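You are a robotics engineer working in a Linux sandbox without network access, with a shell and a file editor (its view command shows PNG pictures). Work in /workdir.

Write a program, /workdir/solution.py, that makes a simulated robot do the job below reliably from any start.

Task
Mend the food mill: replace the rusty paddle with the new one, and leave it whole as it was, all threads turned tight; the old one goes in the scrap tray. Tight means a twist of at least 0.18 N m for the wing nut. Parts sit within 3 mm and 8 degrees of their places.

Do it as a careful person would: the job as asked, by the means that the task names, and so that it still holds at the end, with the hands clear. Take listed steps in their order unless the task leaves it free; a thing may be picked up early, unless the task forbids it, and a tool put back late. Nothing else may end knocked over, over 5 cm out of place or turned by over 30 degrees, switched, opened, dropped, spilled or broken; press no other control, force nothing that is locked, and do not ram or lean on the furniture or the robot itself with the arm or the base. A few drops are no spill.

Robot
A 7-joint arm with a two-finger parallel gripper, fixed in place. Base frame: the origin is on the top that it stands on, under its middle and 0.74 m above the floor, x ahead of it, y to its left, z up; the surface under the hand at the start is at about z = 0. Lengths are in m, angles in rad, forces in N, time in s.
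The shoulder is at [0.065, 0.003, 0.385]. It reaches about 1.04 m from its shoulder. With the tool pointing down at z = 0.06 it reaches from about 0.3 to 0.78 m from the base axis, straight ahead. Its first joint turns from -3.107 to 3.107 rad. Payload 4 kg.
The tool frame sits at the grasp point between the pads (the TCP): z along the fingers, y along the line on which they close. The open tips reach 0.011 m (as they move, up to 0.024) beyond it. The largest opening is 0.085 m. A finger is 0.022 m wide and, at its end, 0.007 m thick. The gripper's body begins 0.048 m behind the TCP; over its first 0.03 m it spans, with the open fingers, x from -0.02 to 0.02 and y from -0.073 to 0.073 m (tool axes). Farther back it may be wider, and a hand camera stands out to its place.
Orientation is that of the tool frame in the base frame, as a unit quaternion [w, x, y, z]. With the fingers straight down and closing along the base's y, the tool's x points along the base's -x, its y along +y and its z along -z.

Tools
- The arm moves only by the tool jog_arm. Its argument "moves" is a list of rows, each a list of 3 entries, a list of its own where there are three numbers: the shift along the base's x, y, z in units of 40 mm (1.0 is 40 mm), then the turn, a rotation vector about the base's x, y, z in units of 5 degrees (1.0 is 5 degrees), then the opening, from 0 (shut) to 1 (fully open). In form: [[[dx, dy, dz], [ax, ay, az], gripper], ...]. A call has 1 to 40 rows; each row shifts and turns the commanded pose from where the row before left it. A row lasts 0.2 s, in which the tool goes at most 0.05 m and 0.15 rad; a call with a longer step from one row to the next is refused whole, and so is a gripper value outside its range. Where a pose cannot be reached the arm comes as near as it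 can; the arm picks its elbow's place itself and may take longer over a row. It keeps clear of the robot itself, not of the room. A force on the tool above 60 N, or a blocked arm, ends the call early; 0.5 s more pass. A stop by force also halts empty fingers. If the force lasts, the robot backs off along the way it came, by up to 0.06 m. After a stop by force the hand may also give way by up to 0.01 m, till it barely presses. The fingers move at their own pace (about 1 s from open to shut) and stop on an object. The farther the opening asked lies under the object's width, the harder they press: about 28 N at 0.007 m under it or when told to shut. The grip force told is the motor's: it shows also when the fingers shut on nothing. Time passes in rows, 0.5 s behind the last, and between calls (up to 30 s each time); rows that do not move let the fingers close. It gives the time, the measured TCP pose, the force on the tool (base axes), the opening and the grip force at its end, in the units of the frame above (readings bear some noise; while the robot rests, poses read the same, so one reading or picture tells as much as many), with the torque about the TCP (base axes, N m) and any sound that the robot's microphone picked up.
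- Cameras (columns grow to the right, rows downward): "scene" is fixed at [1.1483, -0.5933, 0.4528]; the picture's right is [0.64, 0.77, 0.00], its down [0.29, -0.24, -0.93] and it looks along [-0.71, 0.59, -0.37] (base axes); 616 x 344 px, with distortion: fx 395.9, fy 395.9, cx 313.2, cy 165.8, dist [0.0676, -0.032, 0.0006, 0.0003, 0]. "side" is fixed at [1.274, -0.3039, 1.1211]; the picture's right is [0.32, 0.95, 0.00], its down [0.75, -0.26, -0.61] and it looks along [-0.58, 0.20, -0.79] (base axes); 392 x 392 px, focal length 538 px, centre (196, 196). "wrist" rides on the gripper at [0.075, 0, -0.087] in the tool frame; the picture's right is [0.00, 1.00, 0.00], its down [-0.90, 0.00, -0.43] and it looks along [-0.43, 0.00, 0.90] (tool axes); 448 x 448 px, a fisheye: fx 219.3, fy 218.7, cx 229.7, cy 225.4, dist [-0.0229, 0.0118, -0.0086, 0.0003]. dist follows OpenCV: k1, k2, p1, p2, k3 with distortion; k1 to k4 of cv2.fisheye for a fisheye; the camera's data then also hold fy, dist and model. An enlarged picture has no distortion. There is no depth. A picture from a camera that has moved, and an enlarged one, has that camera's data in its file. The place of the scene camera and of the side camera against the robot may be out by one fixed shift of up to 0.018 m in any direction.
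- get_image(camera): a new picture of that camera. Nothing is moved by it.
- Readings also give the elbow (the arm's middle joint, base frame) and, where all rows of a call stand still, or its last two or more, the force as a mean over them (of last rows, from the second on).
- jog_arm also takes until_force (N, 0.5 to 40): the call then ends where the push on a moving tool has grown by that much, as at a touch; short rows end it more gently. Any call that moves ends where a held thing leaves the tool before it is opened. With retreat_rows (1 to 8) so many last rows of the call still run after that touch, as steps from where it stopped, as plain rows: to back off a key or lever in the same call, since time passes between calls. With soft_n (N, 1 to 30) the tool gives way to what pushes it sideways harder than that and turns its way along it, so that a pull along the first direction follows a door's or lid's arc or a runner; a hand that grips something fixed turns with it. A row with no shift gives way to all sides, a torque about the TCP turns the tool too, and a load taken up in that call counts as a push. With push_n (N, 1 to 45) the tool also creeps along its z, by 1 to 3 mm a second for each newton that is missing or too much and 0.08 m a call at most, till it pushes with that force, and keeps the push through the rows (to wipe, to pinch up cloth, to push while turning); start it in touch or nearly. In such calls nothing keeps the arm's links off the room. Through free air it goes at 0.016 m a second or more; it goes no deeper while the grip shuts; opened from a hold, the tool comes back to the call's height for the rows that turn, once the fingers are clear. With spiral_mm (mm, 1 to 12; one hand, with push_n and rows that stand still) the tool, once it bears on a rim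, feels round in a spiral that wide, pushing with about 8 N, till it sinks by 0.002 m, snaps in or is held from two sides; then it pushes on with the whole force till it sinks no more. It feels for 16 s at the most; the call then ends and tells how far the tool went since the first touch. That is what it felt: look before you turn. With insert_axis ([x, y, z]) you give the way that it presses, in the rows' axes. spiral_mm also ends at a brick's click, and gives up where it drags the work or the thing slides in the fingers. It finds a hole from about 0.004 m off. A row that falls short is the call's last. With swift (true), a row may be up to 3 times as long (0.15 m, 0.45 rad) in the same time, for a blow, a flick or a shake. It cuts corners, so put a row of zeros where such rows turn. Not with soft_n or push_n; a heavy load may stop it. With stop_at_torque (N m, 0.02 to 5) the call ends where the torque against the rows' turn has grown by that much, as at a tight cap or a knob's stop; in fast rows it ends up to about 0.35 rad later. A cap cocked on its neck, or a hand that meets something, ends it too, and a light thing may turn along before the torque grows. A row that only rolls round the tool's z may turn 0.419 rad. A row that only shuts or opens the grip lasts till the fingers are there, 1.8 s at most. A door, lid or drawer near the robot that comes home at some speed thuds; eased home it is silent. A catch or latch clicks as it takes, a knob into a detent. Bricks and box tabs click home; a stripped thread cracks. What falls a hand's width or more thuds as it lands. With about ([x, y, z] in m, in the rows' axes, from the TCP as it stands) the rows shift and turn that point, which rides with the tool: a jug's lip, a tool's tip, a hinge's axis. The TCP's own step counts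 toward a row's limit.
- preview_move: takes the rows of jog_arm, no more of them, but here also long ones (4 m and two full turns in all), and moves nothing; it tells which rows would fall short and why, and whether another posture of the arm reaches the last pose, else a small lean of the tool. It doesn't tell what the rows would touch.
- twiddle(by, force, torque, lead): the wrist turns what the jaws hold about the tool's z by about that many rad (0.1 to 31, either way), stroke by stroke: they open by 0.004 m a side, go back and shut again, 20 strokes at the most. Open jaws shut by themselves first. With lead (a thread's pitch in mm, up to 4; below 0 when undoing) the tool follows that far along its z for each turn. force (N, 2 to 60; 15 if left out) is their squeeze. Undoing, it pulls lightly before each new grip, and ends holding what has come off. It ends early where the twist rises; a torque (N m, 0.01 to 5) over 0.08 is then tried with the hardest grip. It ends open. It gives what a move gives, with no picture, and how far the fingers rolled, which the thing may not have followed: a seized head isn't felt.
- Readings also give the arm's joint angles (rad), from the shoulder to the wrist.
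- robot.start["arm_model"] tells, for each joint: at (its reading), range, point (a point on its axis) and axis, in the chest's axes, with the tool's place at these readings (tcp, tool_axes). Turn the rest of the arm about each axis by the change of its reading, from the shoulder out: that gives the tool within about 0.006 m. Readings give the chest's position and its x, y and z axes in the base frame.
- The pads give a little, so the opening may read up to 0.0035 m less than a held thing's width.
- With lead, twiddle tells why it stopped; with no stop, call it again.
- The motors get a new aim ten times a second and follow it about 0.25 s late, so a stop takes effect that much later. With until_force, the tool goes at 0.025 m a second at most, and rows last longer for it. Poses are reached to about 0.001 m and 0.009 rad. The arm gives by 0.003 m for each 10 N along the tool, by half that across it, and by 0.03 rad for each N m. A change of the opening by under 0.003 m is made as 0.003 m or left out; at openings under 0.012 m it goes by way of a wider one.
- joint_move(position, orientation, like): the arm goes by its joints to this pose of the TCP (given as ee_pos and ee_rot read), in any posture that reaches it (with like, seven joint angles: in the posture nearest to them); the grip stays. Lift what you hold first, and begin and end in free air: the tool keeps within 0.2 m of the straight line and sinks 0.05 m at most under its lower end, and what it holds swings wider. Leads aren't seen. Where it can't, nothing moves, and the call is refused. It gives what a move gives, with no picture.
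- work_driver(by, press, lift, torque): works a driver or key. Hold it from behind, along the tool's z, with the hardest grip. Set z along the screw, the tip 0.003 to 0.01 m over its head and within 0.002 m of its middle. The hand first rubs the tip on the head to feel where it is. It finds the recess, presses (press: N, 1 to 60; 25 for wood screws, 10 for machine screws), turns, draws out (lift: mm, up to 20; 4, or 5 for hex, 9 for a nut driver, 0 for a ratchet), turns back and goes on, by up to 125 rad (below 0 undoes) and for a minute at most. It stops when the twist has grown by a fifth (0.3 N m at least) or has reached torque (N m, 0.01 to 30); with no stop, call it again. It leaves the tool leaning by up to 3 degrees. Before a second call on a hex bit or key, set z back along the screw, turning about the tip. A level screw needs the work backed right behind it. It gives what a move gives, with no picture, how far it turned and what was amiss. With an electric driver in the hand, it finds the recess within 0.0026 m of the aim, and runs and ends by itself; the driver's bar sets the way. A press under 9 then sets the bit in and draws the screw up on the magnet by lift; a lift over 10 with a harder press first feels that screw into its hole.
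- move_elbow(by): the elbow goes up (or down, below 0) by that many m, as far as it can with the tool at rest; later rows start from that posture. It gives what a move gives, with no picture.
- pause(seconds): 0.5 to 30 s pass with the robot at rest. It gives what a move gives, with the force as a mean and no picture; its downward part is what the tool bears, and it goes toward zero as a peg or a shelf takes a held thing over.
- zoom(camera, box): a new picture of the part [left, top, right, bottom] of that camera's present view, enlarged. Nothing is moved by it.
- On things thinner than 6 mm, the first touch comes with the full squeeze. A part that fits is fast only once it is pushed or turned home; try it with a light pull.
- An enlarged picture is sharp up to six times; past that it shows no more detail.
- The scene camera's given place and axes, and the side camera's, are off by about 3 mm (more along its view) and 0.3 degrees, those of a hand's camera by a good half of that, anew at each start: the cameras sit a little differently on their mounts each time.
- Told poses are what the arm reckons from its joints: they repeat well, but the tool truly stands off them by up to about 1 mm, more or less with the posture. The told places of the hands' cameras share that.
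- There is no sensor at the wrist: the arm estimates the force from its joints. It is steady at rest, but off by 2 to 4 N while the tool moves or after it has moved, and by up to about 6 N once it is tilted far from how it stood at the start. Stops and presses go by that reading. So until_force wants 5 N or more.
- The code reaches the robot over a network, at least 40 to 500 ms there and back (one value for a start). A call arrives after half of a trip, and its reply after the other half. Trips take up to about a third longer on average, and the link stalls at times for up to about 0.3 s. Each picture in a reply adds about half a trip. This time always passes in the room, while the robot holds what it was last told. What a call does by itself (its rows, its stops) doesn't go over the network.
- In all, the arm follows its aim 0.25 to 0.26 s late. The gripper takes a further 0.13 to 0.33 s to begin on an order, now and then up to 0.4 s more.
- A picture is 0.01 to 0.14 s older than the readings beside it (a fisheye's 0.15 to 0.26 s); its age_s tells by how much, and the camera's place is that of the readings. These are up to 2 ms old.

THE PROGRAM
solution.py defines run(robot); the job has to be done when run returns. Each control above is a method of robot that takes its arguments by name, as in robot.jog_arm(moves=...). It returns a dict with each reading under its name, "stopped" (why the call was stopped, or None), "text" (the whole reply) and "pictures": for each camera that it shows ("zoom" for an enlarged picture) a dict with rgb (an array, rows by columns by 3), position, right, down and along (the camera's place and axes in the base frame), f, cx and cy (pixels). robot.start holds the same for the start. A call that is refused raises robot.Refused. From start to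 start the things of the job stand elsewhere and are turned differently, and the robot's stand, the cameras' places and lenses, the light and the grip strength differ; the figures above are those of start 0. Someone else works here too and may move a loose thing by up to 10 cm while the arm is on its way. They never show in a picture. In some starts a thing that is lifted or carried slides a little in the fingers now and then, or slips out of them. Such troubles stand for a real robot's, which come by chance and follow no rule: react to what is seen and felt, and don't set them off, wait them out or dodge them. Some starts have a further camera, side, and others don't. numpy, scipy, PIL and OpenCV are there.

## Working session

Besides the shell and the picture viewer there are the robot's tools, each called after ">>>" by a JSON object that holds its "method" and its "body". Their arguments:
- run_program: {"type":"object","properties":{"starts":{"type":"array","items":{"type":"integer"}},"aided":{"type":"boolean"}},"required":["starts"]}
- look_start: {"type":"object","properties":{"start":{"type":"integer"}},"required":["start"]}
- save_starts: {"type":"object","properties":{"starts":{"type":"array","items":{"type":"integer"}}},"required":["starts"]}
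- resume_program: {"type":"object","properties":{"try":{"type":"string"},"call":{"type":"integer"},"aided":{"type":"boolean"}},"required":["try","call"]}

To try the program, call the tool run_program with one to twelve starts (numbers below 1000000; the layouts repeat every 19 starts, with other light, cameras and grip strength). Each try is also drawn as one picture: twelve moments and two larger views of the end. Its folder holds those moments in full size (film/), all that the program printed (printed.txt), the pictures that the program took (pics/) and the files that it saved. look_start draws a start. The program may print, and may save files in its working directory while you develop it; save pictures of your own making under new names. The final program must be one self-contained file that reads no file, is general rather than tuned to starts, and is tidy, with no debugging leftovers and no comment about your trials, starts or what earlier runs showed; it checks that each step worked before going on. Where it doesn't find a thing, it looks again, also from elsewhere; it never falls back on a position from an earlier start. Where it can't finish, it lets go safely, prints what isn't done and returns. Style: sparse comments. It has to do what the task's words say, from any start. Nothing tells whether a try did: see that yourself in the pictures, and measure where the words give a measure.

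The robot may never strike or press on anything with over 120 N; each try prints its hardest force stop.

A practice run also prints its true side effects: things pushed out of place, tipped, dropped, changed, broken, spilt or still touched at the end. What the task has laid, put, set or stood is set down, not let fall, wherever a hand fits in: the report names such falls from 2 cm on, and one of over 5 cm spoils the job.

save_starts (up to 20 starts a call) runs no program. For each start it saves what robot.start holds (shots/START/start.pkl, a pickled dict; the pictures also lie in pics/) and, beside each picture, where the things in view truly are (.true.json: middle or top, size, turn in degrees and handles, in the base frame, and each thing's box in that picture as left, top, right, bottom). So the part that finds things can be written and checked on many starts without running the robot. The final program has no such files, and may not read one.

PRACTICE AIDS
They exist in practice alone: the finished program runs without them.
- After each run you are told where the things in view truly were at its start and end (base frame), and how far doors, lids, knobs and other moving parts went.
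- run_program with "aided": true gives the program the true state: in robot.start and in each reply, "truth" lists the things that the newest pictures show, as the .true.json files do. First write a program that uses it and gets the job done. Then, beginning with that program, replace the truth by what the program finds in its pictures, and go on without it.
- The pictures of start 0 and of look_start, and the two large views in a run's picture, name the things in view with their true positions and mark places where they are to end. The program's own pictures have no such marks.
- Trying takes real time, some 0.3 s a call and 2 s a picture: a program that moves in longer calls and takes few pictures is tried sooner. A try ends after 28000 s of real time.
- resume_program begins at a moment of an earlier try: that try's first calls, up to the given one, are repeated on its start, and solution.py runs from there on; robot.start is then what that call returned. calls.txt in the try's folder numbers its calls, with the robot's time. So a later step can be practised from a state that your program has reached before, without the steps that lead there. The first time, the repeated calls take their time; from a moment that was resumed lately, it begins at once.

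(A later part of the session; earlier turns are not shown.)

```bash
cd /workdir && sed -n 1,420p src/4_job.py
```

```text
# The table and the things on it

CELL = 4 * MM


class Table:
    """A map of where the top is bare and where something tall may stand."""

    def __init__(self, middle, views):
        self.middle = middle
        self.size = len(steps(0.68, CELL))
        self.cells = (middle + lattice(0.68, CELL)).reshape(self.size, self.size, 3)
        around = self.cells[abs(flat(self.cells - middle) - 0.19) < 0.06][::23]
        c = np.concatenate([view.chroma(around[view.sees(around)]) for view in views])
        alike = np.linalg.norm(c[:, None] - c, axis=2) < 0.06
        self.colour = c[alike[alike.sum(1).argmax()]].mean(0)
        self.free = self.tall = None

    def bare(self, view, P):
        c = view.chroma(P)
        share = c @ self.colour / (self.colour @ self.colour)
        off = np.linalg.norm(c - share[..., None] * self.colour, axis=-1)
        return view.sees(P) & (share > 0.45) & (off < 0.6 * np.linalg.norm(self.colour))

    def covered(self, views, height=0.0):
        return ~np.any([self.bare(view, self.cells + height * Z) for view in views], 0)

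    def under(self, posts, margin=0.0):
        return np.any([flat(self.cells - post[:3]) < post[3] + margin for post in posts], 0)

    def blobs(self, mask):
        """The connected patches of a mask, each as a mask."""
        n, labels = cv2.connectedComponents(mask.astype(np.uint8))
        return [labels == k for k in range(1, n)]

    def distances(self, mask):
        return cv2.distanceTransform((~mask).astype(np.uint8), cv2.DIST_L2, 5) * CELL

    def chart(self, views, posts):
        """What covers the top widely and is none of the posts counts as tall."""
        covered = self.covered(views)
        disc = cv2.getStructuringElement(cv2.MORPH_ELLIPSE, (9, 9))
        rest = cv2.morphologyEx((covered & ~self.under(posts)).astype(np.uint8), cv2.MORPH_OPEN, disc)
        tall = np.any([b for b in self.blobs(rest) if b.sum() * CELL ** 2 > 0.016], 0)
        self.free, self.tall = self.distances(covered), self.distances(tall)

    def at(self, distances, P):
        i = (np.rint((np.asarray(P) - self.middle) / CELL).astype(int) + self.size // 2)
        i = i.clip(0, self.size - 1)
        return distances[i[..., 0], i[..., 1]]


class Thing:
    """Posts are upright cylinders that hold the thing: x, the top's z and the radius, in mm."""

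    def __init__(self, name, model, period, posts):
        self.name, self.model, self.period = name, model, period * DEG
        self.own_posts = np.array([[x, 0, z, r] for x, z, r in posts]) * MM
        self.pose = None

    @property
    def askew(self):
        return self.pose.tilt > 8 * DEG

    def posts(self, pose=None):
        return np.c_[(pose or self.pose) @ self.own_posts[:, :3], self.own_posts[:, 3]]


class Part(Thing):
    """Grasps are (cost, TCP, yaw) on the standing part; a fallen one is held by its waist, across its spine."""

    def __init__(self, name, model, period, posts, body, width, grasps, waist, spine=Z):
        super().__init__(name, model, period, posts)
        self.body, self.width, self.waist, self.spine = body, width * MM, np.array(waist) * MM, spine
        self.grasps = [(cost + 2 * abs(lean), hand(MM * np.array(p), yaw * DEG, lean))
                       for cost, p, yaw in grasps for lean in steps(30, 3) * DEG]

    def posts(self, pose=None):
        pose = pose or self.pose
        if pose.tilt < 8 * DEG:
            return super().posts(pose)
        return np.insert(pose @ self.body.pts[::3], 3, 5 * MM, axis=1)

    def stance(self):
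        return self.pose if self.askew else level(self.pose)

    def girth(self):
        """How wide the part is where the fingers take it."""
        if not self.askew:
            return self.width
        beside = (self.body.pts - self.waist)[abs((self.body.pts - self.waist) @ self.spine) < 12 * MM]
        closing = np.cross(Z, self.pose.R @ self.spine)
        return np.ptp(beside @ self.pose.R.T @ closing) / np.linalg.norm(closing)

    def fallen_grasps(self):
        p, spine = self.pose @ self.waist, self.pose.R @ self.spine
        grasps = []
        for lean in steps(45, 5) * DEG:
            depth = min(9 * MM, (p[2] - 11 * MM * abs(np.sin(lean))) / np.cos(lean))
            for end, off in np.ndindex(2, 3):
                pose = hand(p, np.arctan2(spine[1], spine[0]) + np.pi * end + 10 * DEG * (off - 1), lean)
                pose += (depth - fingertip(self.girth())) * pose.R[:, 2]
                if depth > 5 * MM or (lean == 0 and depth > 2 * MM):
                    grasps.append((abs(lean) + abs(off - 1), self.pose.inv() @ pose))
        return grasps


def paddle(name):
    grasps = [(cost, (0, 0, z), yaw) for cost, z in ((0, 72), (0.2, 81)) for yaw in range(0, 360, 15)]
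    return Part(name, PADDLE, 360, [(0, 22, 51), (0, 84, 9)], PADDLE_BODY, 16, grasps, (0, 0, 55))


def wing_nut(name):
    grasps = [(0, (0, 0, 25.5), yaw) for yaw in (0, 180)]
    return Part(name, NUT, 180, [(0, 20, 18)], NUT_BODY, 17, grasps, (0, 0, 15))


def crank():
    grasps = [(0, (24, 0, 26), 180), (0.5, (24, 0, 26), 0)]
    posts = [(0, 11, 15), (28, 11, 15), (57, 48, 13)]
    return Part('crank', CRANK, 360, posts, CRANK_BODY, 24, grasps, (57, 0, 33))


def bridge():
    grasps = [(abs(x) / 25, (x, 0, 25.5), yaw) for x in range(-54, 55, 18) for yaw in (0, 180)]
    posts = [(x, 10, 17) for x in range(-98, 99, 28)]
    return Part('bridge', BRIDGE, 180, posts, BRIDGE_BODY, 28, grasps, (0, 0, 5), X)


def hand_balls(pose, opening):
    """Middles and radii of spheres that hold the fingertips, the gripper, the camera and the wrist."""
    half = opening / MM / 2
    balls = [(0, side * y, z, r) for y, z, r in ((half + 4, 10, 12), (half + 18, -20, 16), (52, -66, 22))
             for side in (-1, 1)]
    balls = np.array(balls + [(0, 0, -105, 42), (75, 0, -95, 28), (0, 0, -190, 50), (0, 0, -310, 70)]) * MM
    return pose @ balls[:, :3], balls[:, 3]


def aside(P, posts):
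    """How far points are beside each post."""
    return flat(np.asarray(P)[..., None, :3] - posts[:, :3]) - posts[:, 3]


def hand_skin(pose, opening):
    """Points just outside the fingers and the palm."""
    half, tip = opening / MM / 2, fingertip(opening) / MM
    side = [(half + 1, tip), (half + 10, tip), (half + 14, 0), (half + 34, -25)] + [(y, -46) for y in range(6, 80, 14)]
    return pose @ (MM * np.array([(x, sense * y, z) for y, z in side for sense in (-1, 1) for x in (-14, 0, 14)]))


def tops(P, posts):
    """How high the posts stand at points."""
    return np.where(aside(P, posts) < 0, posts[:, 2], 0).max(-1)


def rusty(view, pose):
    blade = np.array([r * heading(a * DEG) + (3.5 + a * 0.062) * Z for r in (28, 42) for a in range(15, 300, 15)])
    return np.median(view.chroma(pose @ (blade * MM)) @ [1, 0, -1]) > 0.3


ATTITUDES = [hand(NIL, 0, lean * DEG) @ Pose(NIL, turn(side * DEG * X))
             for lean in range(-30, 67, 6) for side in steps(36, 6) if np.hypot(lean, 1.5 * side) < 67]


def righting(hold):
    """The attitude of the hand that best stands a held part up, as (cost, pose)."""
    return min((((a @ hold).tilt + 0.3 * (np.pi - a.tilt), a) for a in ATTITUDES), key=lambda c: c[0])


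# The job

PIN, RIM_TOP, BRIDGE_TOP, SHOULDER, THREAD_TOP, TRAY_FLOOR = 0.044, 0.098, 0.108, 0.112, 0.114, 0.004
STUD = 0.098
PITCH = MM
TIGHT = 0.55
HOVER = 0.06
SEEN = 0.44


class Job:
    def __init__(self, robot):
        self.arm = Arm(robot)
        self.rng = np.random.default_rng(0)
        self.mill = Thing('mill', MILL, 180, [(0, 100, 88), (98, 128, 17), (-98, 128, 17), (0, 30, 135)])
        self.tray = Thing('scrap tray', TRAY, 90, [(0, 22, 112)])
        self.shaft = Thing('shaft', SHAFT, 90, [(0, 84, 9)])
        self.crank, self.bridge = crank(), bridge()
        self.nuts = [wing_nut('first wing nut'), wing_nut('second wing nut')]
        self.old, self.new = paddle('rusty paddle'), paddle('new paddle')
        self.things = [self.mill, self.tray, self.crank, self.bridge, self.old, self.new] + self.nuts
        self.table = None
        self.held = self.hold = None
        self.studs, self.home = [], {}

    # Getting about

    def posts(self, *but):
        return np.concatenate([t.posts() for t in self.things if t.pose is not None and t not in but])

    def relief(self, P):
        """How high the hollow bowl with its ears and the tray stand at points."""
        mill, tray = (abs(t.pose.inv() @ P)[..., :2] / MM for t in (self.mill, self.tray))
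        r = np.where((mill < [113, 14]).all(-1), flat(mill).clip(None, 86), flat(mill))
        return np.maximum(np.interp(r, [53, 80, 87, 88], [PIN, RIM_TOP, RIM_TOP, 0]),
                          np.interp(tray.max(-1), [70, 73, 79, 80], [TRAY_FLOOR, 0.022, 0.022, 0]))

    def ground(self, part):
        """A function that tells how high everything but the part stands at points."""
        table = self.table
        posts = np.r_[self.posts(part, self.mill, self.tray), [(x, y, THREAD_TOP, 8 * MM) for x, y, _ in self.studs]]
        heights = np.maximum(self.relief(table.cells), tops(table.cells, posts))
        return lambda P: table.at(heights, P)

    def seated(self, part):
        """Whether a part stands on its stud, or in the middle of the mill."""
        axes = self.studs if part in self.nuts else [self.mill.pose.p]
        return not part.askew and part.pose.p[2] > 0.03 and flat(part.pose.p - axes).min() < 5 * MM

    def by_mill(self, p):
        return flat(p - self.mill.pose.p) < 0.16

    def room(self, P, posts):
        """How much bare table there is round points."""
        return np.minimum(aside(P, posts).min(-1), self.table.at(self.table.free, P))

    def crowding(self, pose, opening, posts):
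        """How much the hand at a pose lacks of 2 cm of room."""
        P, r = hand_balls(pose, opening)
        gaps = np.hypot(aside(P, posts).clip(0), (P[:, None, 2] - posts[:, 2]).clip(0)).min(1)
        tall = np.hypot(self.table.at(self.table.tall, P), (P[:, 2] - TALL).clip(0))
        return (0.02 + r - gaps).clip(0).sum() + (0.02 + r - tall).clip(0).sum()

    def load(self, pose, opening):
        """Spheres that hold the hand and what it carries."""
        P, r = hand_balls(pose, opening)
        if self.held:
            P = np.r_[P, pose @ self.hold @ self.held.body.pts]
        return P, np.pad(r, (0, len(P) - len(r)))

    def detour(self, a, b):
        """A pose between two, by way of which the held part keeps over bare table as far as may be."""
        arm, table, posts = self.arm, self.table, self.posts(self.held)
        way = arm.path(a, b)
        middle = way[(len(way) - 1) // 2]
        vias = middle.p + lattice(0.24, 0.03)
        vias = np.r_[[middle.p], vias[abs(flat(vias - arm.shoulder) - 0.48) < 0.16]]
        cost = 0
        for end in (a.p, b.p):
            leg = end + np.linspace(0, 1, 14)[:, None, None] * (vias - end)
            risk = (1 - self.room(leg, posts) / (self.held.body.radius + 0.04)).clip(0, 2)
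            risk += 20 * (0.13 - table.at(table.tall, leg)).clip(0)
            cost += flat(vias - end) * (1 + 5 * risk.mean(0))
        via = vias[cost.argmin()]
        return Pose(via, middle.R).turned((arm.bearing(via) - arm.bearing(middle.p)) * Z)

    def route(self, goal):
        """Up, across and down, high enough for what stands on the way."""
        arm, table = self.arm, self.table
        stops = [arm.aim, goal]
        if self.held and flat(goal.p - arm.aim.p) > 0.1:
            stops.insert(1, self.detour(arm.aim, goal))
        way = [self.load(pose, OPEN) for a, b in zip(stops, stops[1:]) for pose in arm.path(a, b)]
        floor = self.posts(self.held)[:, 2].max()
        if min((table.at(table.tall, P) - r)[P[:, 2] - r < TALL].min(initial=1) for P, r in way) < 0.01:
            floor = TALL
        raised = []
        for pose in stops:
            P, r = self.load(pose, arm.opening)
            raised.append(arm.leaned(pose + max(floor + 0.012 - (P[:, 2] - r).min(), 0) * Z))
        if flat(goal.p - arm.aim.p) < 0.01 and near(Pose(NIL, goal.R), Pose(NIL, arm.aim.R), 1, 12 * DEG):
            return [goal]
        return raised + [goal]

    def travel(self, goal, opening=None):
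        arm = self.arm
        tipping = self.held and self.held.askew
        for again in (False, True):
            if not tipping:
                arm.unfold()
            with suppress(Short):
                arm.move(*self.route(goal), opening=opening, rest=True)
                arm.raise_elbow()
                if again or tipping or not arm.flipped:
                    return
        raise Short('the hand fell short of its goal')

    def rise(self, by, step=0.02):
        self.arm.move(self.arm.aim + by * Z, step=step, rest=True)

    # Looking

    def overview(self, p):
        """Wide pictures from high up, on both sides of a point and over it."""
        arm, views = self.arm, []
        bearings = arm.bearing(p) + np.array([-0.45, 0, 0.45])
        arm.reach_for(arm.leaned(arm.aim + (HIGH - arm.aim.p[2]) * Z))
        for bearing in bearings[::1 if arm.bearing(arm.aim.p) < bearings[1] else -1]:
            arm.reach_for(arm.overlook(bearing))
            views.append(arm.look())
        return views

    def peer(self, p, height, yaw=None):
        """Puts the camera over a point, higher if the hand has no room there."""
        arm = self.arm
        yaw = arm.bearing(p) if yaw is None else arm.bearing(p) + wrap(yaw - arm.bearing(p), np.pi)
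        for more in np.arange(0, 0.22, 0.02):
            goal = arm.viewpoint(p, yaw, height + more)
            if self.crowding(goal, OPEN, self.posts()) < 0.01:
                break
        with suppress(Short):
            self.travel(goal, OPEN if self.held is None else None)

    def find_mill(self):
        arm = self.arm
        ahead = arm.bearing(arm.pose.p)
        for swing in (0, -0.6, 0.6, -1.2, 1.2, -1.8, 1.8):
            arm.reach_for(arm.overlook(np.clip(ahead + swing, -2.3, 2.0)))
            if any(self.measure_mill(guess) for _, guess in mill_guesses(arm.look())):
                return
        raise Failed('the mill is nowhere to be seen')

    def measure_mill(self, mill):
        """Views from all round give the mill's pose and how the camera sits on the hand."""
        arm, views, poses = self.arm, [], []
        shifts = (lattice(0.016, 2 * MM) + steps(6 * MM, 3 * MM)[:, None, None] * Z).reshape(-1, 3)
        for roll, height in ((0, 0.32), (-120, 0.22), (0, 0.21), (120, 0.22)):
            arm.reach_for(arm.leaned(hand(mill.p + height * Z, arm.bearing(mill.p) + roll * DEG)))
            view = arm.look(mill @ MILL.pts, 0.01)
            score, pose = view.match(MILL, [mill.turned(a * DEG * Z) for a in steps(6, 2)], shifts,
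                                     2 * MM, (5, 5, 5, 0.2, 0.2, 3))
            if score < SEEN:
                arm.reach_for(arm.leaned(arm.aim + (HIGH - height) * Z))
                return False
            mill = upright(pose.p * [1, 1, 0], pose.yaw)
            views.append(view)
            poses.append(pose)
        arm.error, self.mill.pose = calibrate(views, poses)
        return True

    def match(self, view, thing, pose, spread, swing=np.pi, sunk=0.0):
        """Fits a standing thing that is up to spread aside, swing turned and sunk higher or lower."""
        step = np.clip(max(spread / 10, thing.model.radius / 60), MM, 4 * MM)
        angles = steps(min(swing, thing.period / 2), step / thing.model.radius)
        shifts = (lattice(spread, step) + steps(sunk, step)[:, None, None] * Z).reshape(-1, 3)
        side, tilt = max(spread / MM, 0.3), 4 if pose.p[2] > 0.03 else 0.3
        return view.match(thing.model, [pose.turned(a * Z) for a in angles], shifts, step,
                          (side, side, max(sunk / MM, 0.3), tilt, tilt, 10))

    def sight(self, thing, spread=5 * MM, swing=np.pi, sunk=0.0):
        """Looks from where the hand is and takes the thing's pose if it shows."""
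        model = thing.body if thing.askew else thing.model
        view = self.arm.look(thing.pose @ model.pts, spread + sunk + 4 * MM)
        if thing.askew:
            score, pose = view.match(model, [thing.pose], lattice(spread, MM), MM, (3, 3, 0.2, 0.3, 0.3, 3))
        else:
            score, pose = self.match(view, thing, thing.pose, spread, swing, sunk)
        if score > (0.6 * SEEN if thing.askew else SEEN):
            thing.pose = pose
            return True
        return False

    def study(self, thing, height, yaw):
        """Measures a thing of the mill from straight above."""
        for side in (0, 90, 45, 135):
            self.peer(thing.pose.p, height, yaw + side * DEG)
            if self.sight(thing, 3 * MM):
                return
        raise Failed(f'the {thing.name} is not where it should be')

    def find_tray(self, views):
        cells = self.table.cells + 0.01 * Z
        yellow = np.any([v.sees(cells) & (yellowness(v.chroma(cells)) > 0.35) for v in views], 0)
        for blob in sorted(self.table.blobs(yellow), key=lambda b: -b.sum())[:2]:
            guess = Pose(self.table.cells[blob].mean(0))
            score, pose = max((self.match(v, self.tray, guess, 0.04) for v in views if v.sees(guess.p)),
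                              key=lambda f: f[0], default=(0, None))
            if score > SEEN and blob.sum() * CELL ** 2 > 0.006:
                self.tray.pose = pose
                return True
        return False

    def examine(self, part, p):
        """Views from three sides of a point tell whether the part lies there; gives (score, pose)."""
        arm, views = self.arm, []
        height = RIM_TOP if self.by_mill(p) else 0.02
        for side in (-120, 0, 120):
            self.peer(p + 0.055 * heading(arm.bearing(p) + side * DEG), 0.25 + height / 2)
            views.append(arm.look([p, p + height * Z], part.body.radius + 0.045))
        for score, pose in discover(views, part.body, p, 0.05, [self.relief, self.ground(part)], self.rng):
            P = pose @ part.body.pts
            hidden = (P[:, 2] < self.relief(P) - 6 * MM).mean() > 0.5
            if not hidden and (part.body is not PADDLE_BODY or rusty(views[1], pose) == (part is self.old)):
                return score, pose
        return 0, None

    def adopt(self, part, pose):
        if part is self.bridge and pose.tilt > np.pi / 2:
            pose = pose @ Pose(2 * part.waist, turn(np.pi * X))
        part.pose = pose
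        if not part.askew and pose.p[2] < 2 * MM:
            part.pose = upright(pose.p * [1, 1, 0], pose.yaw)
        self.sight(part)

    def strays(self, part, views):
        """Where something of about the part's size lies on the table unexplained."""
        table = self.table
        cells = table.cells + 8 * MM * Z
        odd = table.covered(views, 8 * MM) & np.any([view.sees(cells) for view in views], 0)
        odd &= ~table.under(self.posts(part), 6 * MM) & (table.tall > 0.015)
        odd &= abs(flat(cells - self.arm.shoulder) - 0.58) < 0.34
        size = np.ptp(part.body.pts, axis=0)[:2].prod() / CELL ** 2
        return [(abs(np.log(blob.sum() / size / 0.6)), table.cells[blob].mean(0))
                for blob in table.blobs(odd) if 0.12 < blob.sum() / size < 5]

    def hunt(self, part, p, views=None):
        """Looks closely at whatever lies about unexplained, what is likeliest and nearest to p first."""
        p, mill, tried, best = p * [1, 1, 0], self.mill.pose.p, [], (0, None)
        hiding = [(2, mill + 0.075 * heading(k * 60 * DEG) * (k > 0)) for k in range(7)]
```

```bash
cd /workdir && sed -n 418,940p src/4_job.py
```

```text
        """Looks closely at whatever lies about unexplained, what is likeliest and nearest to p first."""
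        p, mill, tried, best = p * [1, 1, 0], self.mill.pose.p, [], (0, None)
        hiding = [(2, mill + 0.075 * heading(k * 60 * DEG) * (k > 0)) for k in range(7)]
        for swing in (None, 0, 0.25, -0.25):
            if swing is not None:
                views = self.overview(turn(swing * Z) @ p)
                self.find_tray(views)
            elif views is None:
                self.peer(p, 0.3)
                views = [self.arm.look()]
            spots, tried = self.strays(part, views), tried * bool(swing)
            if part.pose is not None:
                spots += [(2, p)] + hiding * bool(flat(p - mill) < 0.25)
            for _, spot in sorted(spots, key=lambda s: 0.05 * s[0] + flat(s[1] - p))[:9]:
                if all(flat(spot - other) > 0.02 for other in tried):
                    best = max(best, self.examine(part, spot), key=lambda f: f[0])
                    tried.append(spot)
                if best[0] > 1.1 * SEEN:
                    break
            if best[0] > 0.8 * SEEN:
                return self.adopt(part, best[1])
        raise Failed(f'the {part.name} is nowhere to be seen')

    def confirm(self, part):
        """Sees whether a part is where it should be, and finds it if not."""
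        if self.sight(part):
            return True
        self.peer(part.pose.p, 0.24)
        if not self.sight(part, 0.015, np.pi, 0.01 * self.seated(part)):
            self.hunt(part, part.pose.p)
        return False

    def survey(self):
        self.arm.wake()
        self.find_mill()
        mill = self.mill.pose
        for swing in (0, 0.25, -0.25):
            views = self.overview(turn(swing * Z) @ mill.p)
            self.table = Table(mill.p, views)
            if self.find_tray(views):
                break
        else:
            raise Failed('the scrap tray is nowhere to be seen')
        self.table.chart(views, self.posts())
        self.crank.pose, self.bridge.pose = mill + SHOULDER * Z, mill + RIM_TOP * Z
        for nut, side in zip(self.nuts, (1, -1)):
            nut.pose = mill @ Pose([side * STUD, 0, BRIDGE_TOP])
            self.study(nut, 0.19, mill.yaw)
        self.study(self.crank, 0.21, mill.yaw)
        self.studs = [nut.pose.p * [1, 1, 0] for nut in self.nuts]
        along = self.studs[0] - self.studs[1]
        self.mill.pose = upright(np.mean(self.studs, 0), np.arctan2(along[1], along[0]))
        self.bridge.pose = self.mill.pose + RIM_TOP * Z
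        self.old.pose = upright(self.mill.pose.p + PIN * Z, self.crank.pose.yaw)
        self.home = {self.bridge: self.bridge.pose, self.crank: level(self.crank.pose)}
        self.hunt(self.new, mill.p, views)

    def gauge(self):
        """Measures how the held part sits in the fingers. One view tells depth poorly, so a slide
        straight down is taken as long as it explains the picture about as well as any other."""
        arm, part = self.arm, self.held
        for slide, pitch in ((4 * MM, 0), (12 * MM, 16), (24 * MM, 32)):
            view = arm.look(arm.pose @ self.hold @ part.model.pts, slide + 2 * MM)
            pose, step = arm.pose @ self.hold, max(MM, slide / 10)
            x, y, z = arm.pose.R.T
            rolls = steps(30, 3) * DEG if part.body is PADDLE_BODY else [0]
            if part in self.nuts:
                rolls = steps(21, 3) * DEG - wrap(pose.yaw - arm.pose.yaw, np.pi)
            poses = [pose.turned(b * pose.R[:, 2]) for b in rolls]
            sunk = view.match(part.model, poses, steps(slide, step)[:, None] * Z, step,
                              (0.15, 0.7, 3, 0.7, 1, 4), arm.pose.R)
            poses = [p.turned(a * DEG * y, arm.pose.p + 0.015 * z) for a in steps(pitch, 4) for p in poses]
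            free = view.match(part.model, poses, lattice(slide, step, x, z), step,
                              (3, 0.7, 3, 0.7, 4, 4), arm.pose.R)
            score, pose = sunk if sunk[0] > free[0] - 0.08 else free
            if score > 1.15 * SEEN:
                self.hold = arm.pose.inv() @ pose
                return
        if abs(arm.gap - part.width) > 4 * MM:
            raise Lost(f'the {part.name} is not in the fingers')

    # Choosing places and grasps

    def spots(self, every):
        """Bare points of the table that the hand reaches straight down."""
        spots = self.table.cells[::every, ::every].reshape(-1, 3)
        spots = spots[abs(flat(spots - self.arm.shoulder) - 0.49) < 0.13]
        return spots[self.table.at(self.table.free, spots) > 0.03]

    def berths(self, part):
        """Free spots of the table near the mill, the best for each heading of the part."""
        table, mill, spots = self.table, self.mill.pose.p, self.spots(3)
        ways = mill + np.linspace(0, 1, 12)[:, None, None] * (spots - mill)
        penalty = flat(spots - mill) + 3 * (0.13 - table.at(table.tall, ways).min(0)).clip(0)
        posts = self.posts(part)
        posts[:, 3] += 0.02 * (posts[:, 3] > 0.13)
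        found = []
        for yaw in np.arange(0, 360, 30) * DEG:
            own = part.posts(upright(NIL, yaw))
            room = (self.room(spots[:, None] + own[:, :3], posts) - own[:, 3]).min(1)
            worth = 8 * room.clip(None, 0.065) - penalty
            if room[worth.argmax()] > 0.02:
                found.append((worth.max(), upright(spots[worth.argmax()], yaw)))
        if not found:
            raise Failed(f'there is no room on the table for the {part.name}')
        best = max(worth for worth, _ in found)
        return [(3 * (best - worth), pose) for worth, pose in found]

    def stands(self, part):
        """Poses on the table, as near upright as the hand can hold a fallen part, its top leaning outward."""
        arm, posts, found = self.arm, self.posts(part), []
        raised = righting(self.hold)[1] @ self.hold
        for spot in self.spots(9):
            for yaw in np.arange(0, 360, 30) * DEG:
                pose = raised.turned(yaw * Z)
                pose += spot - pose @ part.body.middle * [1, 1, 0] - (pose @ part.body.pts)[:, 2].min() * Z
                room = min(self.room(pose @ part.body.pts[::5], posts).min(), 0.07)
                if room > 0.03:
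                    inward = np.sin(pose.tilt) - pose.R[:, 2] @ heading(arm.bearing(spot))
                    found.append((flat(spot - arm.pose.p) - 20 * room + inward, pose))
        if not found:
            raise Failed(f'there is no room on the table for the {part.name}')
        return found

    def tray_spots(self, part):
        inside = lattice(0.02, 2 * MM)
        spots = self.tray.pose @ inside
        room = np.minimum(0.075 - abs(inside).max(1), aside(spots, self.mill.posts()[:3]).min(-1))
        spot = spots[(room.clip(None, 0.066) - 0.05 * flat(inside)).argmax()] * [1, 1, 0] + TRAY_FLOOR * Z
        return [(0, upright(spot, yaw * DEG)) for yaw in range(0, 360, 15)]

    def strain(self, pose, opening, posts):
        """The cost of a pose of the hand; infinite where the arm can't take it."""
        arm = self.arm
        P, r = hand_balls(pose, opening)
        if abs(arm.roll(pose)) > 165 * DEG or not arm.reaches(pose) or (P[2:, 2] - r[2:]).min() < 4 * MM:
            return np.inf
        return (0.1 * arm.roll(pose) ** 2 + 40 * self.crowding(pose, opening, posts)
                + 20 * max(arm.stretch(pose) - 0.69, 0) * (pose.tilt < 179 * DEG))

    def plan(self, part, goals, spurned):
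        """The grasp and opening that best suit both the part where it is and one of the goals."""
        posts, stance, starts = self.posts(part), part.stance(), []
        if part.askew:
            posts = np.r_[posts, part.posts()[flat(part.posts()[:, :3] - stance @ part.waist) > 0.035]]
        loose, ground = not self.seated(part), self.ground(part)
        openings = [(0, self.opening(part))] + [(0.8, part.girth() + 0.01)] * loose
        for cost, grasp in part.fallen_grasps() if part.askew else part.grasps:
            pose = stance @ grasp
            for more, opening in openings:
                more += 1.5 * sum(flat(pose.p - p) < 0.01 and abs(opening - gap) < 4 * MM for p, gap in spurned)
                skin = hand_skin(pose, opening)
                more += 300 * loose * (ground(skin) - skin[:, 2] - 3 * MM).max(initial=0)
                starts.append((cost + more + self.strain(pose, opening, posts), grasp, opening))
        best, choice = np.inf, None
        for cost, grasp, opening in sorted(starts, key=lambda s: s[0]):
            if cost >= best:
                break
            if part.askew:
                cost += 3 * righting(grasp.inv())[0]
            else:
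                cost += min(more + self.strain(goal @ grasp, self.opening(part), posts) for more, goal in goals)
            if cost < best:
                best, choice = cost, (grasp, opening)
        return choice

    def choose(self, goals):
        """The goal that best suits the way the part is held, as (cost, pose)."""
        arm, posts, costs = self.arm, self.posts(self.held), []
        for cost, goal in goals:
            pose = goal @ self.hold.inv()
            beyond = 100 + arm.stretch(pose) + (abs(arm.roll(pose)) > 165 * DEG)
            costs.append((cost + min(self.strain(pose, arm.gap + 0.029, posts), beyond), goal))
        return min(costs, key=lambda c: c[0])

    def opening(self, part):
        return part.girth() + (0.018 if part.askew else 0.029)

    # Taking and placing

    def take(self, part, goals):
        """Shuts the fingers on a part, after seeing from close by that it is still there."""
        arm, spurned = self.arm, []
        for _ in range(9):
            choice = self.plan(part, goals(part), spurned) or self.plan(part, self.berths(part), spurned)
            if choice is None:
                raise Failed(f'the {part.name} is out of reach')
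            expected, (grasp, opening) = part.pose, choice
            unsure = not self.seated(part) and (part.askew or self.by_mill(part.pose.p))
            above, felt = (0.1, 0.1) if unsure else (HOVER, 0.024)
            self.travel(arm.leaned(part.stance() @ grasp + above * Z), opening)
            if not self.confirm(part):
                continue
            half = part.pose.turned(np.pi * Z)
            if part.period < 4 and near(half, expected, 8 * MM, 10 * DEG):
                part.pose = half
            if not near(part.pose, expected, 8 * MM, 10 * DEG):
                continue
            expected, target = part.pose, part.stance() @ grasp
            arm.settle(target + felt * Z, MM)
            if not arm.lower(felt, 9, 4 * MM) or (part.askew and arm.pose.p[2] - target.p[2] < 5 * MM):
                arm.settle(target, 0.7 * MM)
                if part.askew or (self.sight(part, 2 * MM, 0.0) and near(part.pose, expected, 3 * MM, 6 * DEG)):
                    arm.grip(0.0)
                    if abs(arm.gap - part.girth()) < (8 if part.askew else 4) * MM:
                        self.held, self.hold = part, arm.pose.inv() @ part.pose
                        return
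                    arm.grip(opening)
            self.rise(HOVER)
            spurned.append((target.p, opening))
            if not self.seated(part):
                self.hunt(part, part.pose @ part.body.middle)
        raise Failed(f'the fingers find no hold on the {part.name}')

    def lift(self):
        """Straight up off its seat, and out from under the mill's rim if it stands there."""
        arm, part = self.arm, self.held
        self.rise(0.036, 5 * MM)
        p = (arm.pose @ self.hold).p
        lack = (part.posts()[:, 3] + 8 * MM - aside(part.posts(), self.mill.posts()[:3]).min(1)).max()
        if p[2] < 0.07 and lack > 0:
            away = (p - self.mill.pose.p) * [1, 1, 0] / flat(p - self.mill.pose.p)
            arm.move(arm.aim + 1.3 * lack * away, step=0.01)
        if not part.askew:
            self.gauge()

    def touch_down(self, goal):
        """Lowers the held part till it bears; True if that is near the height of its goal."""
        arm, part = self.arm, self.held
        for force in (6, 9):
            arm.lower((arm.pose @ self.hold).p[2] - goal.p[2] + 6 * MM, force)
            part.pose = arm.pose @ self.hold
            if part.pose.p[2] - goal.p[2] < 5 * MM + 0.051 * np.sin(abs(part.pose.tilt - goal.tilt)):
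                return True
        return False

    def seat(self, goal, above, within, test=None):
        """Lowers the held part onto its goal, a little aside each time that it doesn't go home."""
        arm, part = self.arm, self.held
        for nudge in (NIL, NIL, X, -X, Y, -Y, 2 * X, -2 * X):
            self.gauge()
            for height in above:
                pose = arm.leaned((goal + height * Z) @ self.hold.inv())
                arm.settle(pose + 1.2 * MM * turn(pose.yaw * Z) @ nudge, within)
            if self.touch_down(goal) and (test is None or test(goal)):
                return
            self.rise(max(goal.p[2] + above[0] - (arm.pose @ self.hold).p[2], 2 * MM), 5 * MM)
        raise Failed(f'the {part.name} does not go down to its place')

    def release(self):
        arm, part = self.arm, self.held
        arm.grip(min(OPEN, max(self.opening(part), arm.gap + 0.02)))
        self.held = None
        arm.move(arm.aim + -0.03 * arm.aim.R[:, 2], arm.aim + -0.03 * arm.aim.R[:, 2] + 0.03 * Z,
                 step=0.01, rest=True)

    def bring(self, part, goals, put):
        """Takes a part and puts it at one of its goals; starts over if it is lost or sits badly."""
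        arm = self.arm
        for _ in range(8):
            try:
                self.take(part, goals)
                if part in self.nuts and self.seated(part):
                    self.unscrew(part)
                self.lift()
                if part.askew:
                    self.stand_up(part)
                elif self.choose(goals(part))[0] > 100 and part is not self.old:
                    self.set_down(part, self.berths)
                elif put(part, goals):
                    return
            except Lost:
                p, self.held = arm.pose.p, None
                arm.reach_for(arm.aim + 0.02 * Z, opening=self.opening(part))
                if self.seated(part) and flat(p - part.pose.p) < 0.04:
                    self.confirm(part)
                else:
                    self.hunt(part, p)
        raise Failed(f'the {part.name} could not be put in its place')

    def hover(self, goals, height):
        goal = self.choose(goals)[1]
        self.travel(self.arm.leaned((goal + height * Z) @ self.hold.inv()))
        return goal

    def vacant(self, part, goal):
        """Whether the table is still bare where the held part is to go; what isn't goes on the map."""
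        table, view = self.table, self.arm.look()
        held = self.arm.pose @ self.hold @ part.body.pts
        taken = table.under(part.posts(goal), 0.02) & view.sees(table.cells) & ~table.bare(view, table.cells)
        taken &= ~view.behind(table.cells, held)
        taken = cv2.morphologyEx(taken.astype(np.uint8), cv2.MORPH_OPEN, np.ones((3, 3))) > 0
        if taken.any():
            table.free = np.minimum(table.free, table.distances(taken))
        return not taken.any()

    def set_down(self, part, goals):
        for _ in range(4):
            goal = self.hover(goals(part), 0.11)
            if self.vacant(part, goal):
                break
        self.hover([(0, goal)], 0.03)
        self.seat(goal, [0.01], 2 * MM)
        self.release()
        part.pose = upright(part.pose.p * [1, 1, 0], part.pose.yaw)
        self.confirm(part)
        return True

    def stand_up(self, part):
        """Tips the hand over with a fallen part in it and lets that settle on its foot."""
        self.touch_down(self.hover(self.stands(part), 0.03))
        self.release()
        self.hunt(part, part.pose @ part.body.middle)

    def scrapped(self):
        return self.old.pose.p[2] < 0.01 and abs(self.tray.pose.inv() @ self.old.pose.p).max() < 0.035

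    def check_tray(self):
        if not self.sight(self.tray, 0.01) and not self.find_tray(self.overview(self.tray.pose.p)):
            raise Failed('the scrap tray is nowhere to be seen')

    def scrap(self, part, goals):
        for _ in range(4):
            goal, expected = self.hover(goals(part), 0.13), self.tray.pose
            self.check_tray()
            if flat(self.tray.pose.p - expected.p) < 8 * MM:
                self.hover([(0, goal)], 0.035)
                if self.sight(self.tray) and flat(self.tray.pose.p - expected.p) < 8 * MM:
                    break
        self.seat(goal, [0.03], 2 * MM)
        self.release()
        part.pose = upright(part.pose.p * [1, 1, 0] + TRAY_FLOOR * Z, part.pose.yaw)
        self.confirm(part)
        self.check_tray()
        return self.scrapped()

    def press_home(self, goal):
        arm = self.arm
        arm.run([(arm.aim + (goal.p[2] - MM - self.held.pose.p[2]) * Z, 0.0)] * 2)
        return (arm.pose @ self.hold).p[2] - goal.p[2] < 3 * MM

    def fit(self, part, goals):
        """Puts a part on its pin, studs or square."""
        arm = self.arm
        above = {self.new: [0.02], self.bridge: [0.035, 0.021], self.crank: [0.019]}[part]
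        goal = self.hover(goals(part), above[0] + 0.01)
        self.seat(goal, above, 0.5 * MM, self.press_home)
        askew = wrap(self.home[part].yaw - goal.yaw)
        if abs(askew) > 2 * DEG:
            arm.run(arm.spin_rows(arm.aim, askew, 0.0, 0.05, goal.p))
        self.release()
        part.pose = goal = goal.turned(askew * Z)
        self.confirm(part)
        return (np.linalg.norm(part.pose.p - goal.p) < 2.5 * MM and not part.askew
                and abs(wrap(part.pose.yaw - goal.yaw, part.period)) < 5 * DEG)

    # The wing nuts

    def regrip(self, nut, sense):
        """Opens, turns back by half a turn, looks how high the nut stands and shuts on it again."""
        arm = self.arm
        axis = min(self.studs, key=lambda s: flat(s - nut.pose.p))
        arm.grip(self.opening(nut))
        self.held = None
        nut.pose = upright(axis + nut.pose.p[2] * Z, arm.aim.yaw)
        arm.run(arm.spin_rows(arm.aim, -sense * np.pi, arm.opening))
        arm.raise_elbow()
        arm.settle(hand(axis + max(BRIDGE_TOP + 0.0255, nut.pose.p[2] + 0.0225) * Z, arm.aim.yaw), 0.7 * MM)
        self.sight(nut, 0.0, 45 * DEG, 4 * MM)
        idle = arm.twist
        arm.grip(0.0)
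        if abs(arm.gap - nut.width) > 5 * MM:
            raise Lost(f'the {nut.name} is off its stud')
        self.held, self.hold = nut, arm.pose.inv() @ nut.pose
        return idle

    def follows_pull(self):
        """Pulls lightly; the hand stays up only if the nut came along."""
        arm = self.arm
        start, low, gap = arm.aim, arm.pose.p[2], arm.gap
        arm.run([(start + (low + 4 * MM - start.p[2]) * Z, 0.0)] * 2)
        if arm.pose.p[2] - low > 2.5 * MM and gap - arm.gap < 0.7 * MM:
            return True
        arm.run([(start, 0.0)])
        return False

    def unscrew(self, nut):
        """Half turns till the nut is free."""
        arm = self.arm
        for _ in range(24):
            angle = max(np.pi / 2 - arm.roll(arm.aim), 0.1)
            arm.run(arm.spin_rows(arm.aim, angle, 0.0))
            nut.pose += PITCH * angle / (2 * np.pi) * Z
            if nut.pose.p[2] > THREAD_TOP - 1.2 * MM and self.follows_pull():
                return
            self.regrip(nut, 1)
        raise Failed(f'the {nut.name} does not come off')

    def stud_tops(self, nut):
        stud = self.studs[self.nuts.index(nut)]
        return [(0, upright(stud + THREAD_TOP * Z, self.arm.bearing(stud) + a * DEG)) for a in (-40, 140)]

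    def start_thread(self, goal):
        arm = self.arm
        pressed = arm.aim + (goal.p[2] - 0.5 * MM - self.held.pose.p[2]) * Z
        arm.run(arm.spin_rows(pressed, -150 * DEG - arm.roll(arm.aim), 0.0, 0.14, goal.p))
        self.held.pose = goal
        return not self.follows_pull()

    def screw(self, nut, goals):
        """Sets a nut on its stud and turns it down till it is tight on the bridge."""
        arm = self.arm
        goal = max((g for _, g in goals(nut)), key=lambda g: arm.roll(g @ self.hold.inv()))
        self.hover([(0, goal)], 0.016)
        self.seat(goal, [0.005], 0.4 * MM, self.start_thread)
        for _ in range(26):
            idle = self.regrip(nut, -1)
            if self.tighten(nut, idle):
                break
            nut.pose += -PITCH / 2 * Z
        else:
            raise Failed(f'the {nut.name} does not get tight')
        self.held = None
        nut.pose = upright(nut.pose.p, arm.aim.yaw + 20 * DEG)
        self.sight(nut, 0.0, 45 * DEG, 4 * MM)
        self.rise(HOVER)
        return nut.pose.p[2] < BRIDGE_TOP + 2.2 * MM

    def tighten(self, nut, idle):
        """Turns the held nut on to the end of a stroke. True if it bears a twist that goes when the fingers open."""
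        arm = self.arm
        step = 0.1 if nut.pose.p[2] < BRIDGE_TOP + 1.8 * MM else 0.2
        while arm.roll(arm.aim) > -85 * DEG:
            if arm.run(arm.spin_rows(arm.aim, -np.pi / 2 - arm.roll(arm.aim), 0.0, step), stop_at_torque=TIGHT):
                break
            for _ in range(8):
                arm.run(arm.spin_rows(arm.aim, -0.05, 0.0))
                twist = arm.twist
                if twist - idle > TIGHT:
                    arm.grip(self.opening(nut))
                    if twist - arm.twist > 0.65 * TIGHT:
                        return True
                    idle = arm.twist
                    arm.grip(0.0)
        return False

    # The whole of it

    def put_aside(self, part):
        self.bring(part, self.berths, self.set_down)

    def scrap_old(self):
        if self.new not in self.home:
            self.peer(self.old.pose.p, 0.24, self.mill.pose.yaw)
            self.confirm(self.old)
            self.home[self.new] = upright(self.mill.pose.p + PIN * Z,
                                          square_to(self.home[self.crank].yaw, self.old.pose.yaw))
        self.bring(self.old, self.tray_spots, self.scrap)

    def homes(self, part):
        return [(0, self.home[part])]

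    def mount_crank(self):
        """The crank goes on the square as it now stands."""
        yaw = self.home[self.crank].yaw
        self.shaft.pose = upright(self.mill.pose.p + PIN * Z, self.new.pose.yaw)
        self.study(self.shaft, 0.22, yaw)
        top = self.shaft.pose @ (0.082 * Z)
        goal = upright(top * [1, 1, 0] + SHOULDER * Z, square_to(self.shaft.pose.yaw, yaw))
        self.bring(self.crank, lambda part: [(0, goal)], self.fit)

    def review(self):
        self.peer(self.old.pose.p, 0.26)
        self.check_tray()
        self.confirm(self.old)
        if not self.scrapped():
            self.bring(self.old, self.tray_spots, self.scrap)

    def steps(self):
        yield 'finding the mill and its parts', self.survey
        for part in [self.crank, *self.nuts, self.bridge]:
            yield f'the {part.name} off', lambda p=part: self.put_aside(p)
        yield 'the rusty paddle into the scrap tray', self.scrap_old
        yield 'the new paddle in', lambda: self.bring(self.new, self.homes, self.fit)
        yield 'the bridge on', lambda: self.bring(self.bridge, self.homes, self.fit)
        for nut in self.nuts:
            yield f'the {nut.name} tight', lambda n=nut: self.bring(n, self.stud_tops, self.screw)
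        yield 'the crank on', self.mount_crank
        yield 'a last look at the scrap tray', self.review

    def withdraw(self):
        arm = self.arm
        if self.held in self.nuts and self.held.pose.p[2] > RIM_TOP and not self.follows_pull():
            self.release()
        if self.held:
            self.stand_up(self.held) if self.held.askew else self.set_down(self.held, self.berths)
        arm.reach_for(arm.leaned(arm.aim + max(0.3 - arm.aim.p[2], MM) * Z))


def run(robot):
    job = Job(robot)
    todo = list(job.steps())
    for _ in range(5):
        try:
            while todo:
                todo[0][1]()
                todo.pop(0)
        except (Failed, robot.Refused) as trouble:
            print(f'Trouble with {todo[0][0]}: {trouble}.')
        try:
            job.withdraw()
        except (Failed, robot.Refused) as trouble:
            print(f'The hand could not withdraw: {trouble}.')
        if not todo or job.held:
            break
    print('Not done: ' + ', '.join(name for name, _ in todo) + '.' if todo else 'The mill is mended.')
```

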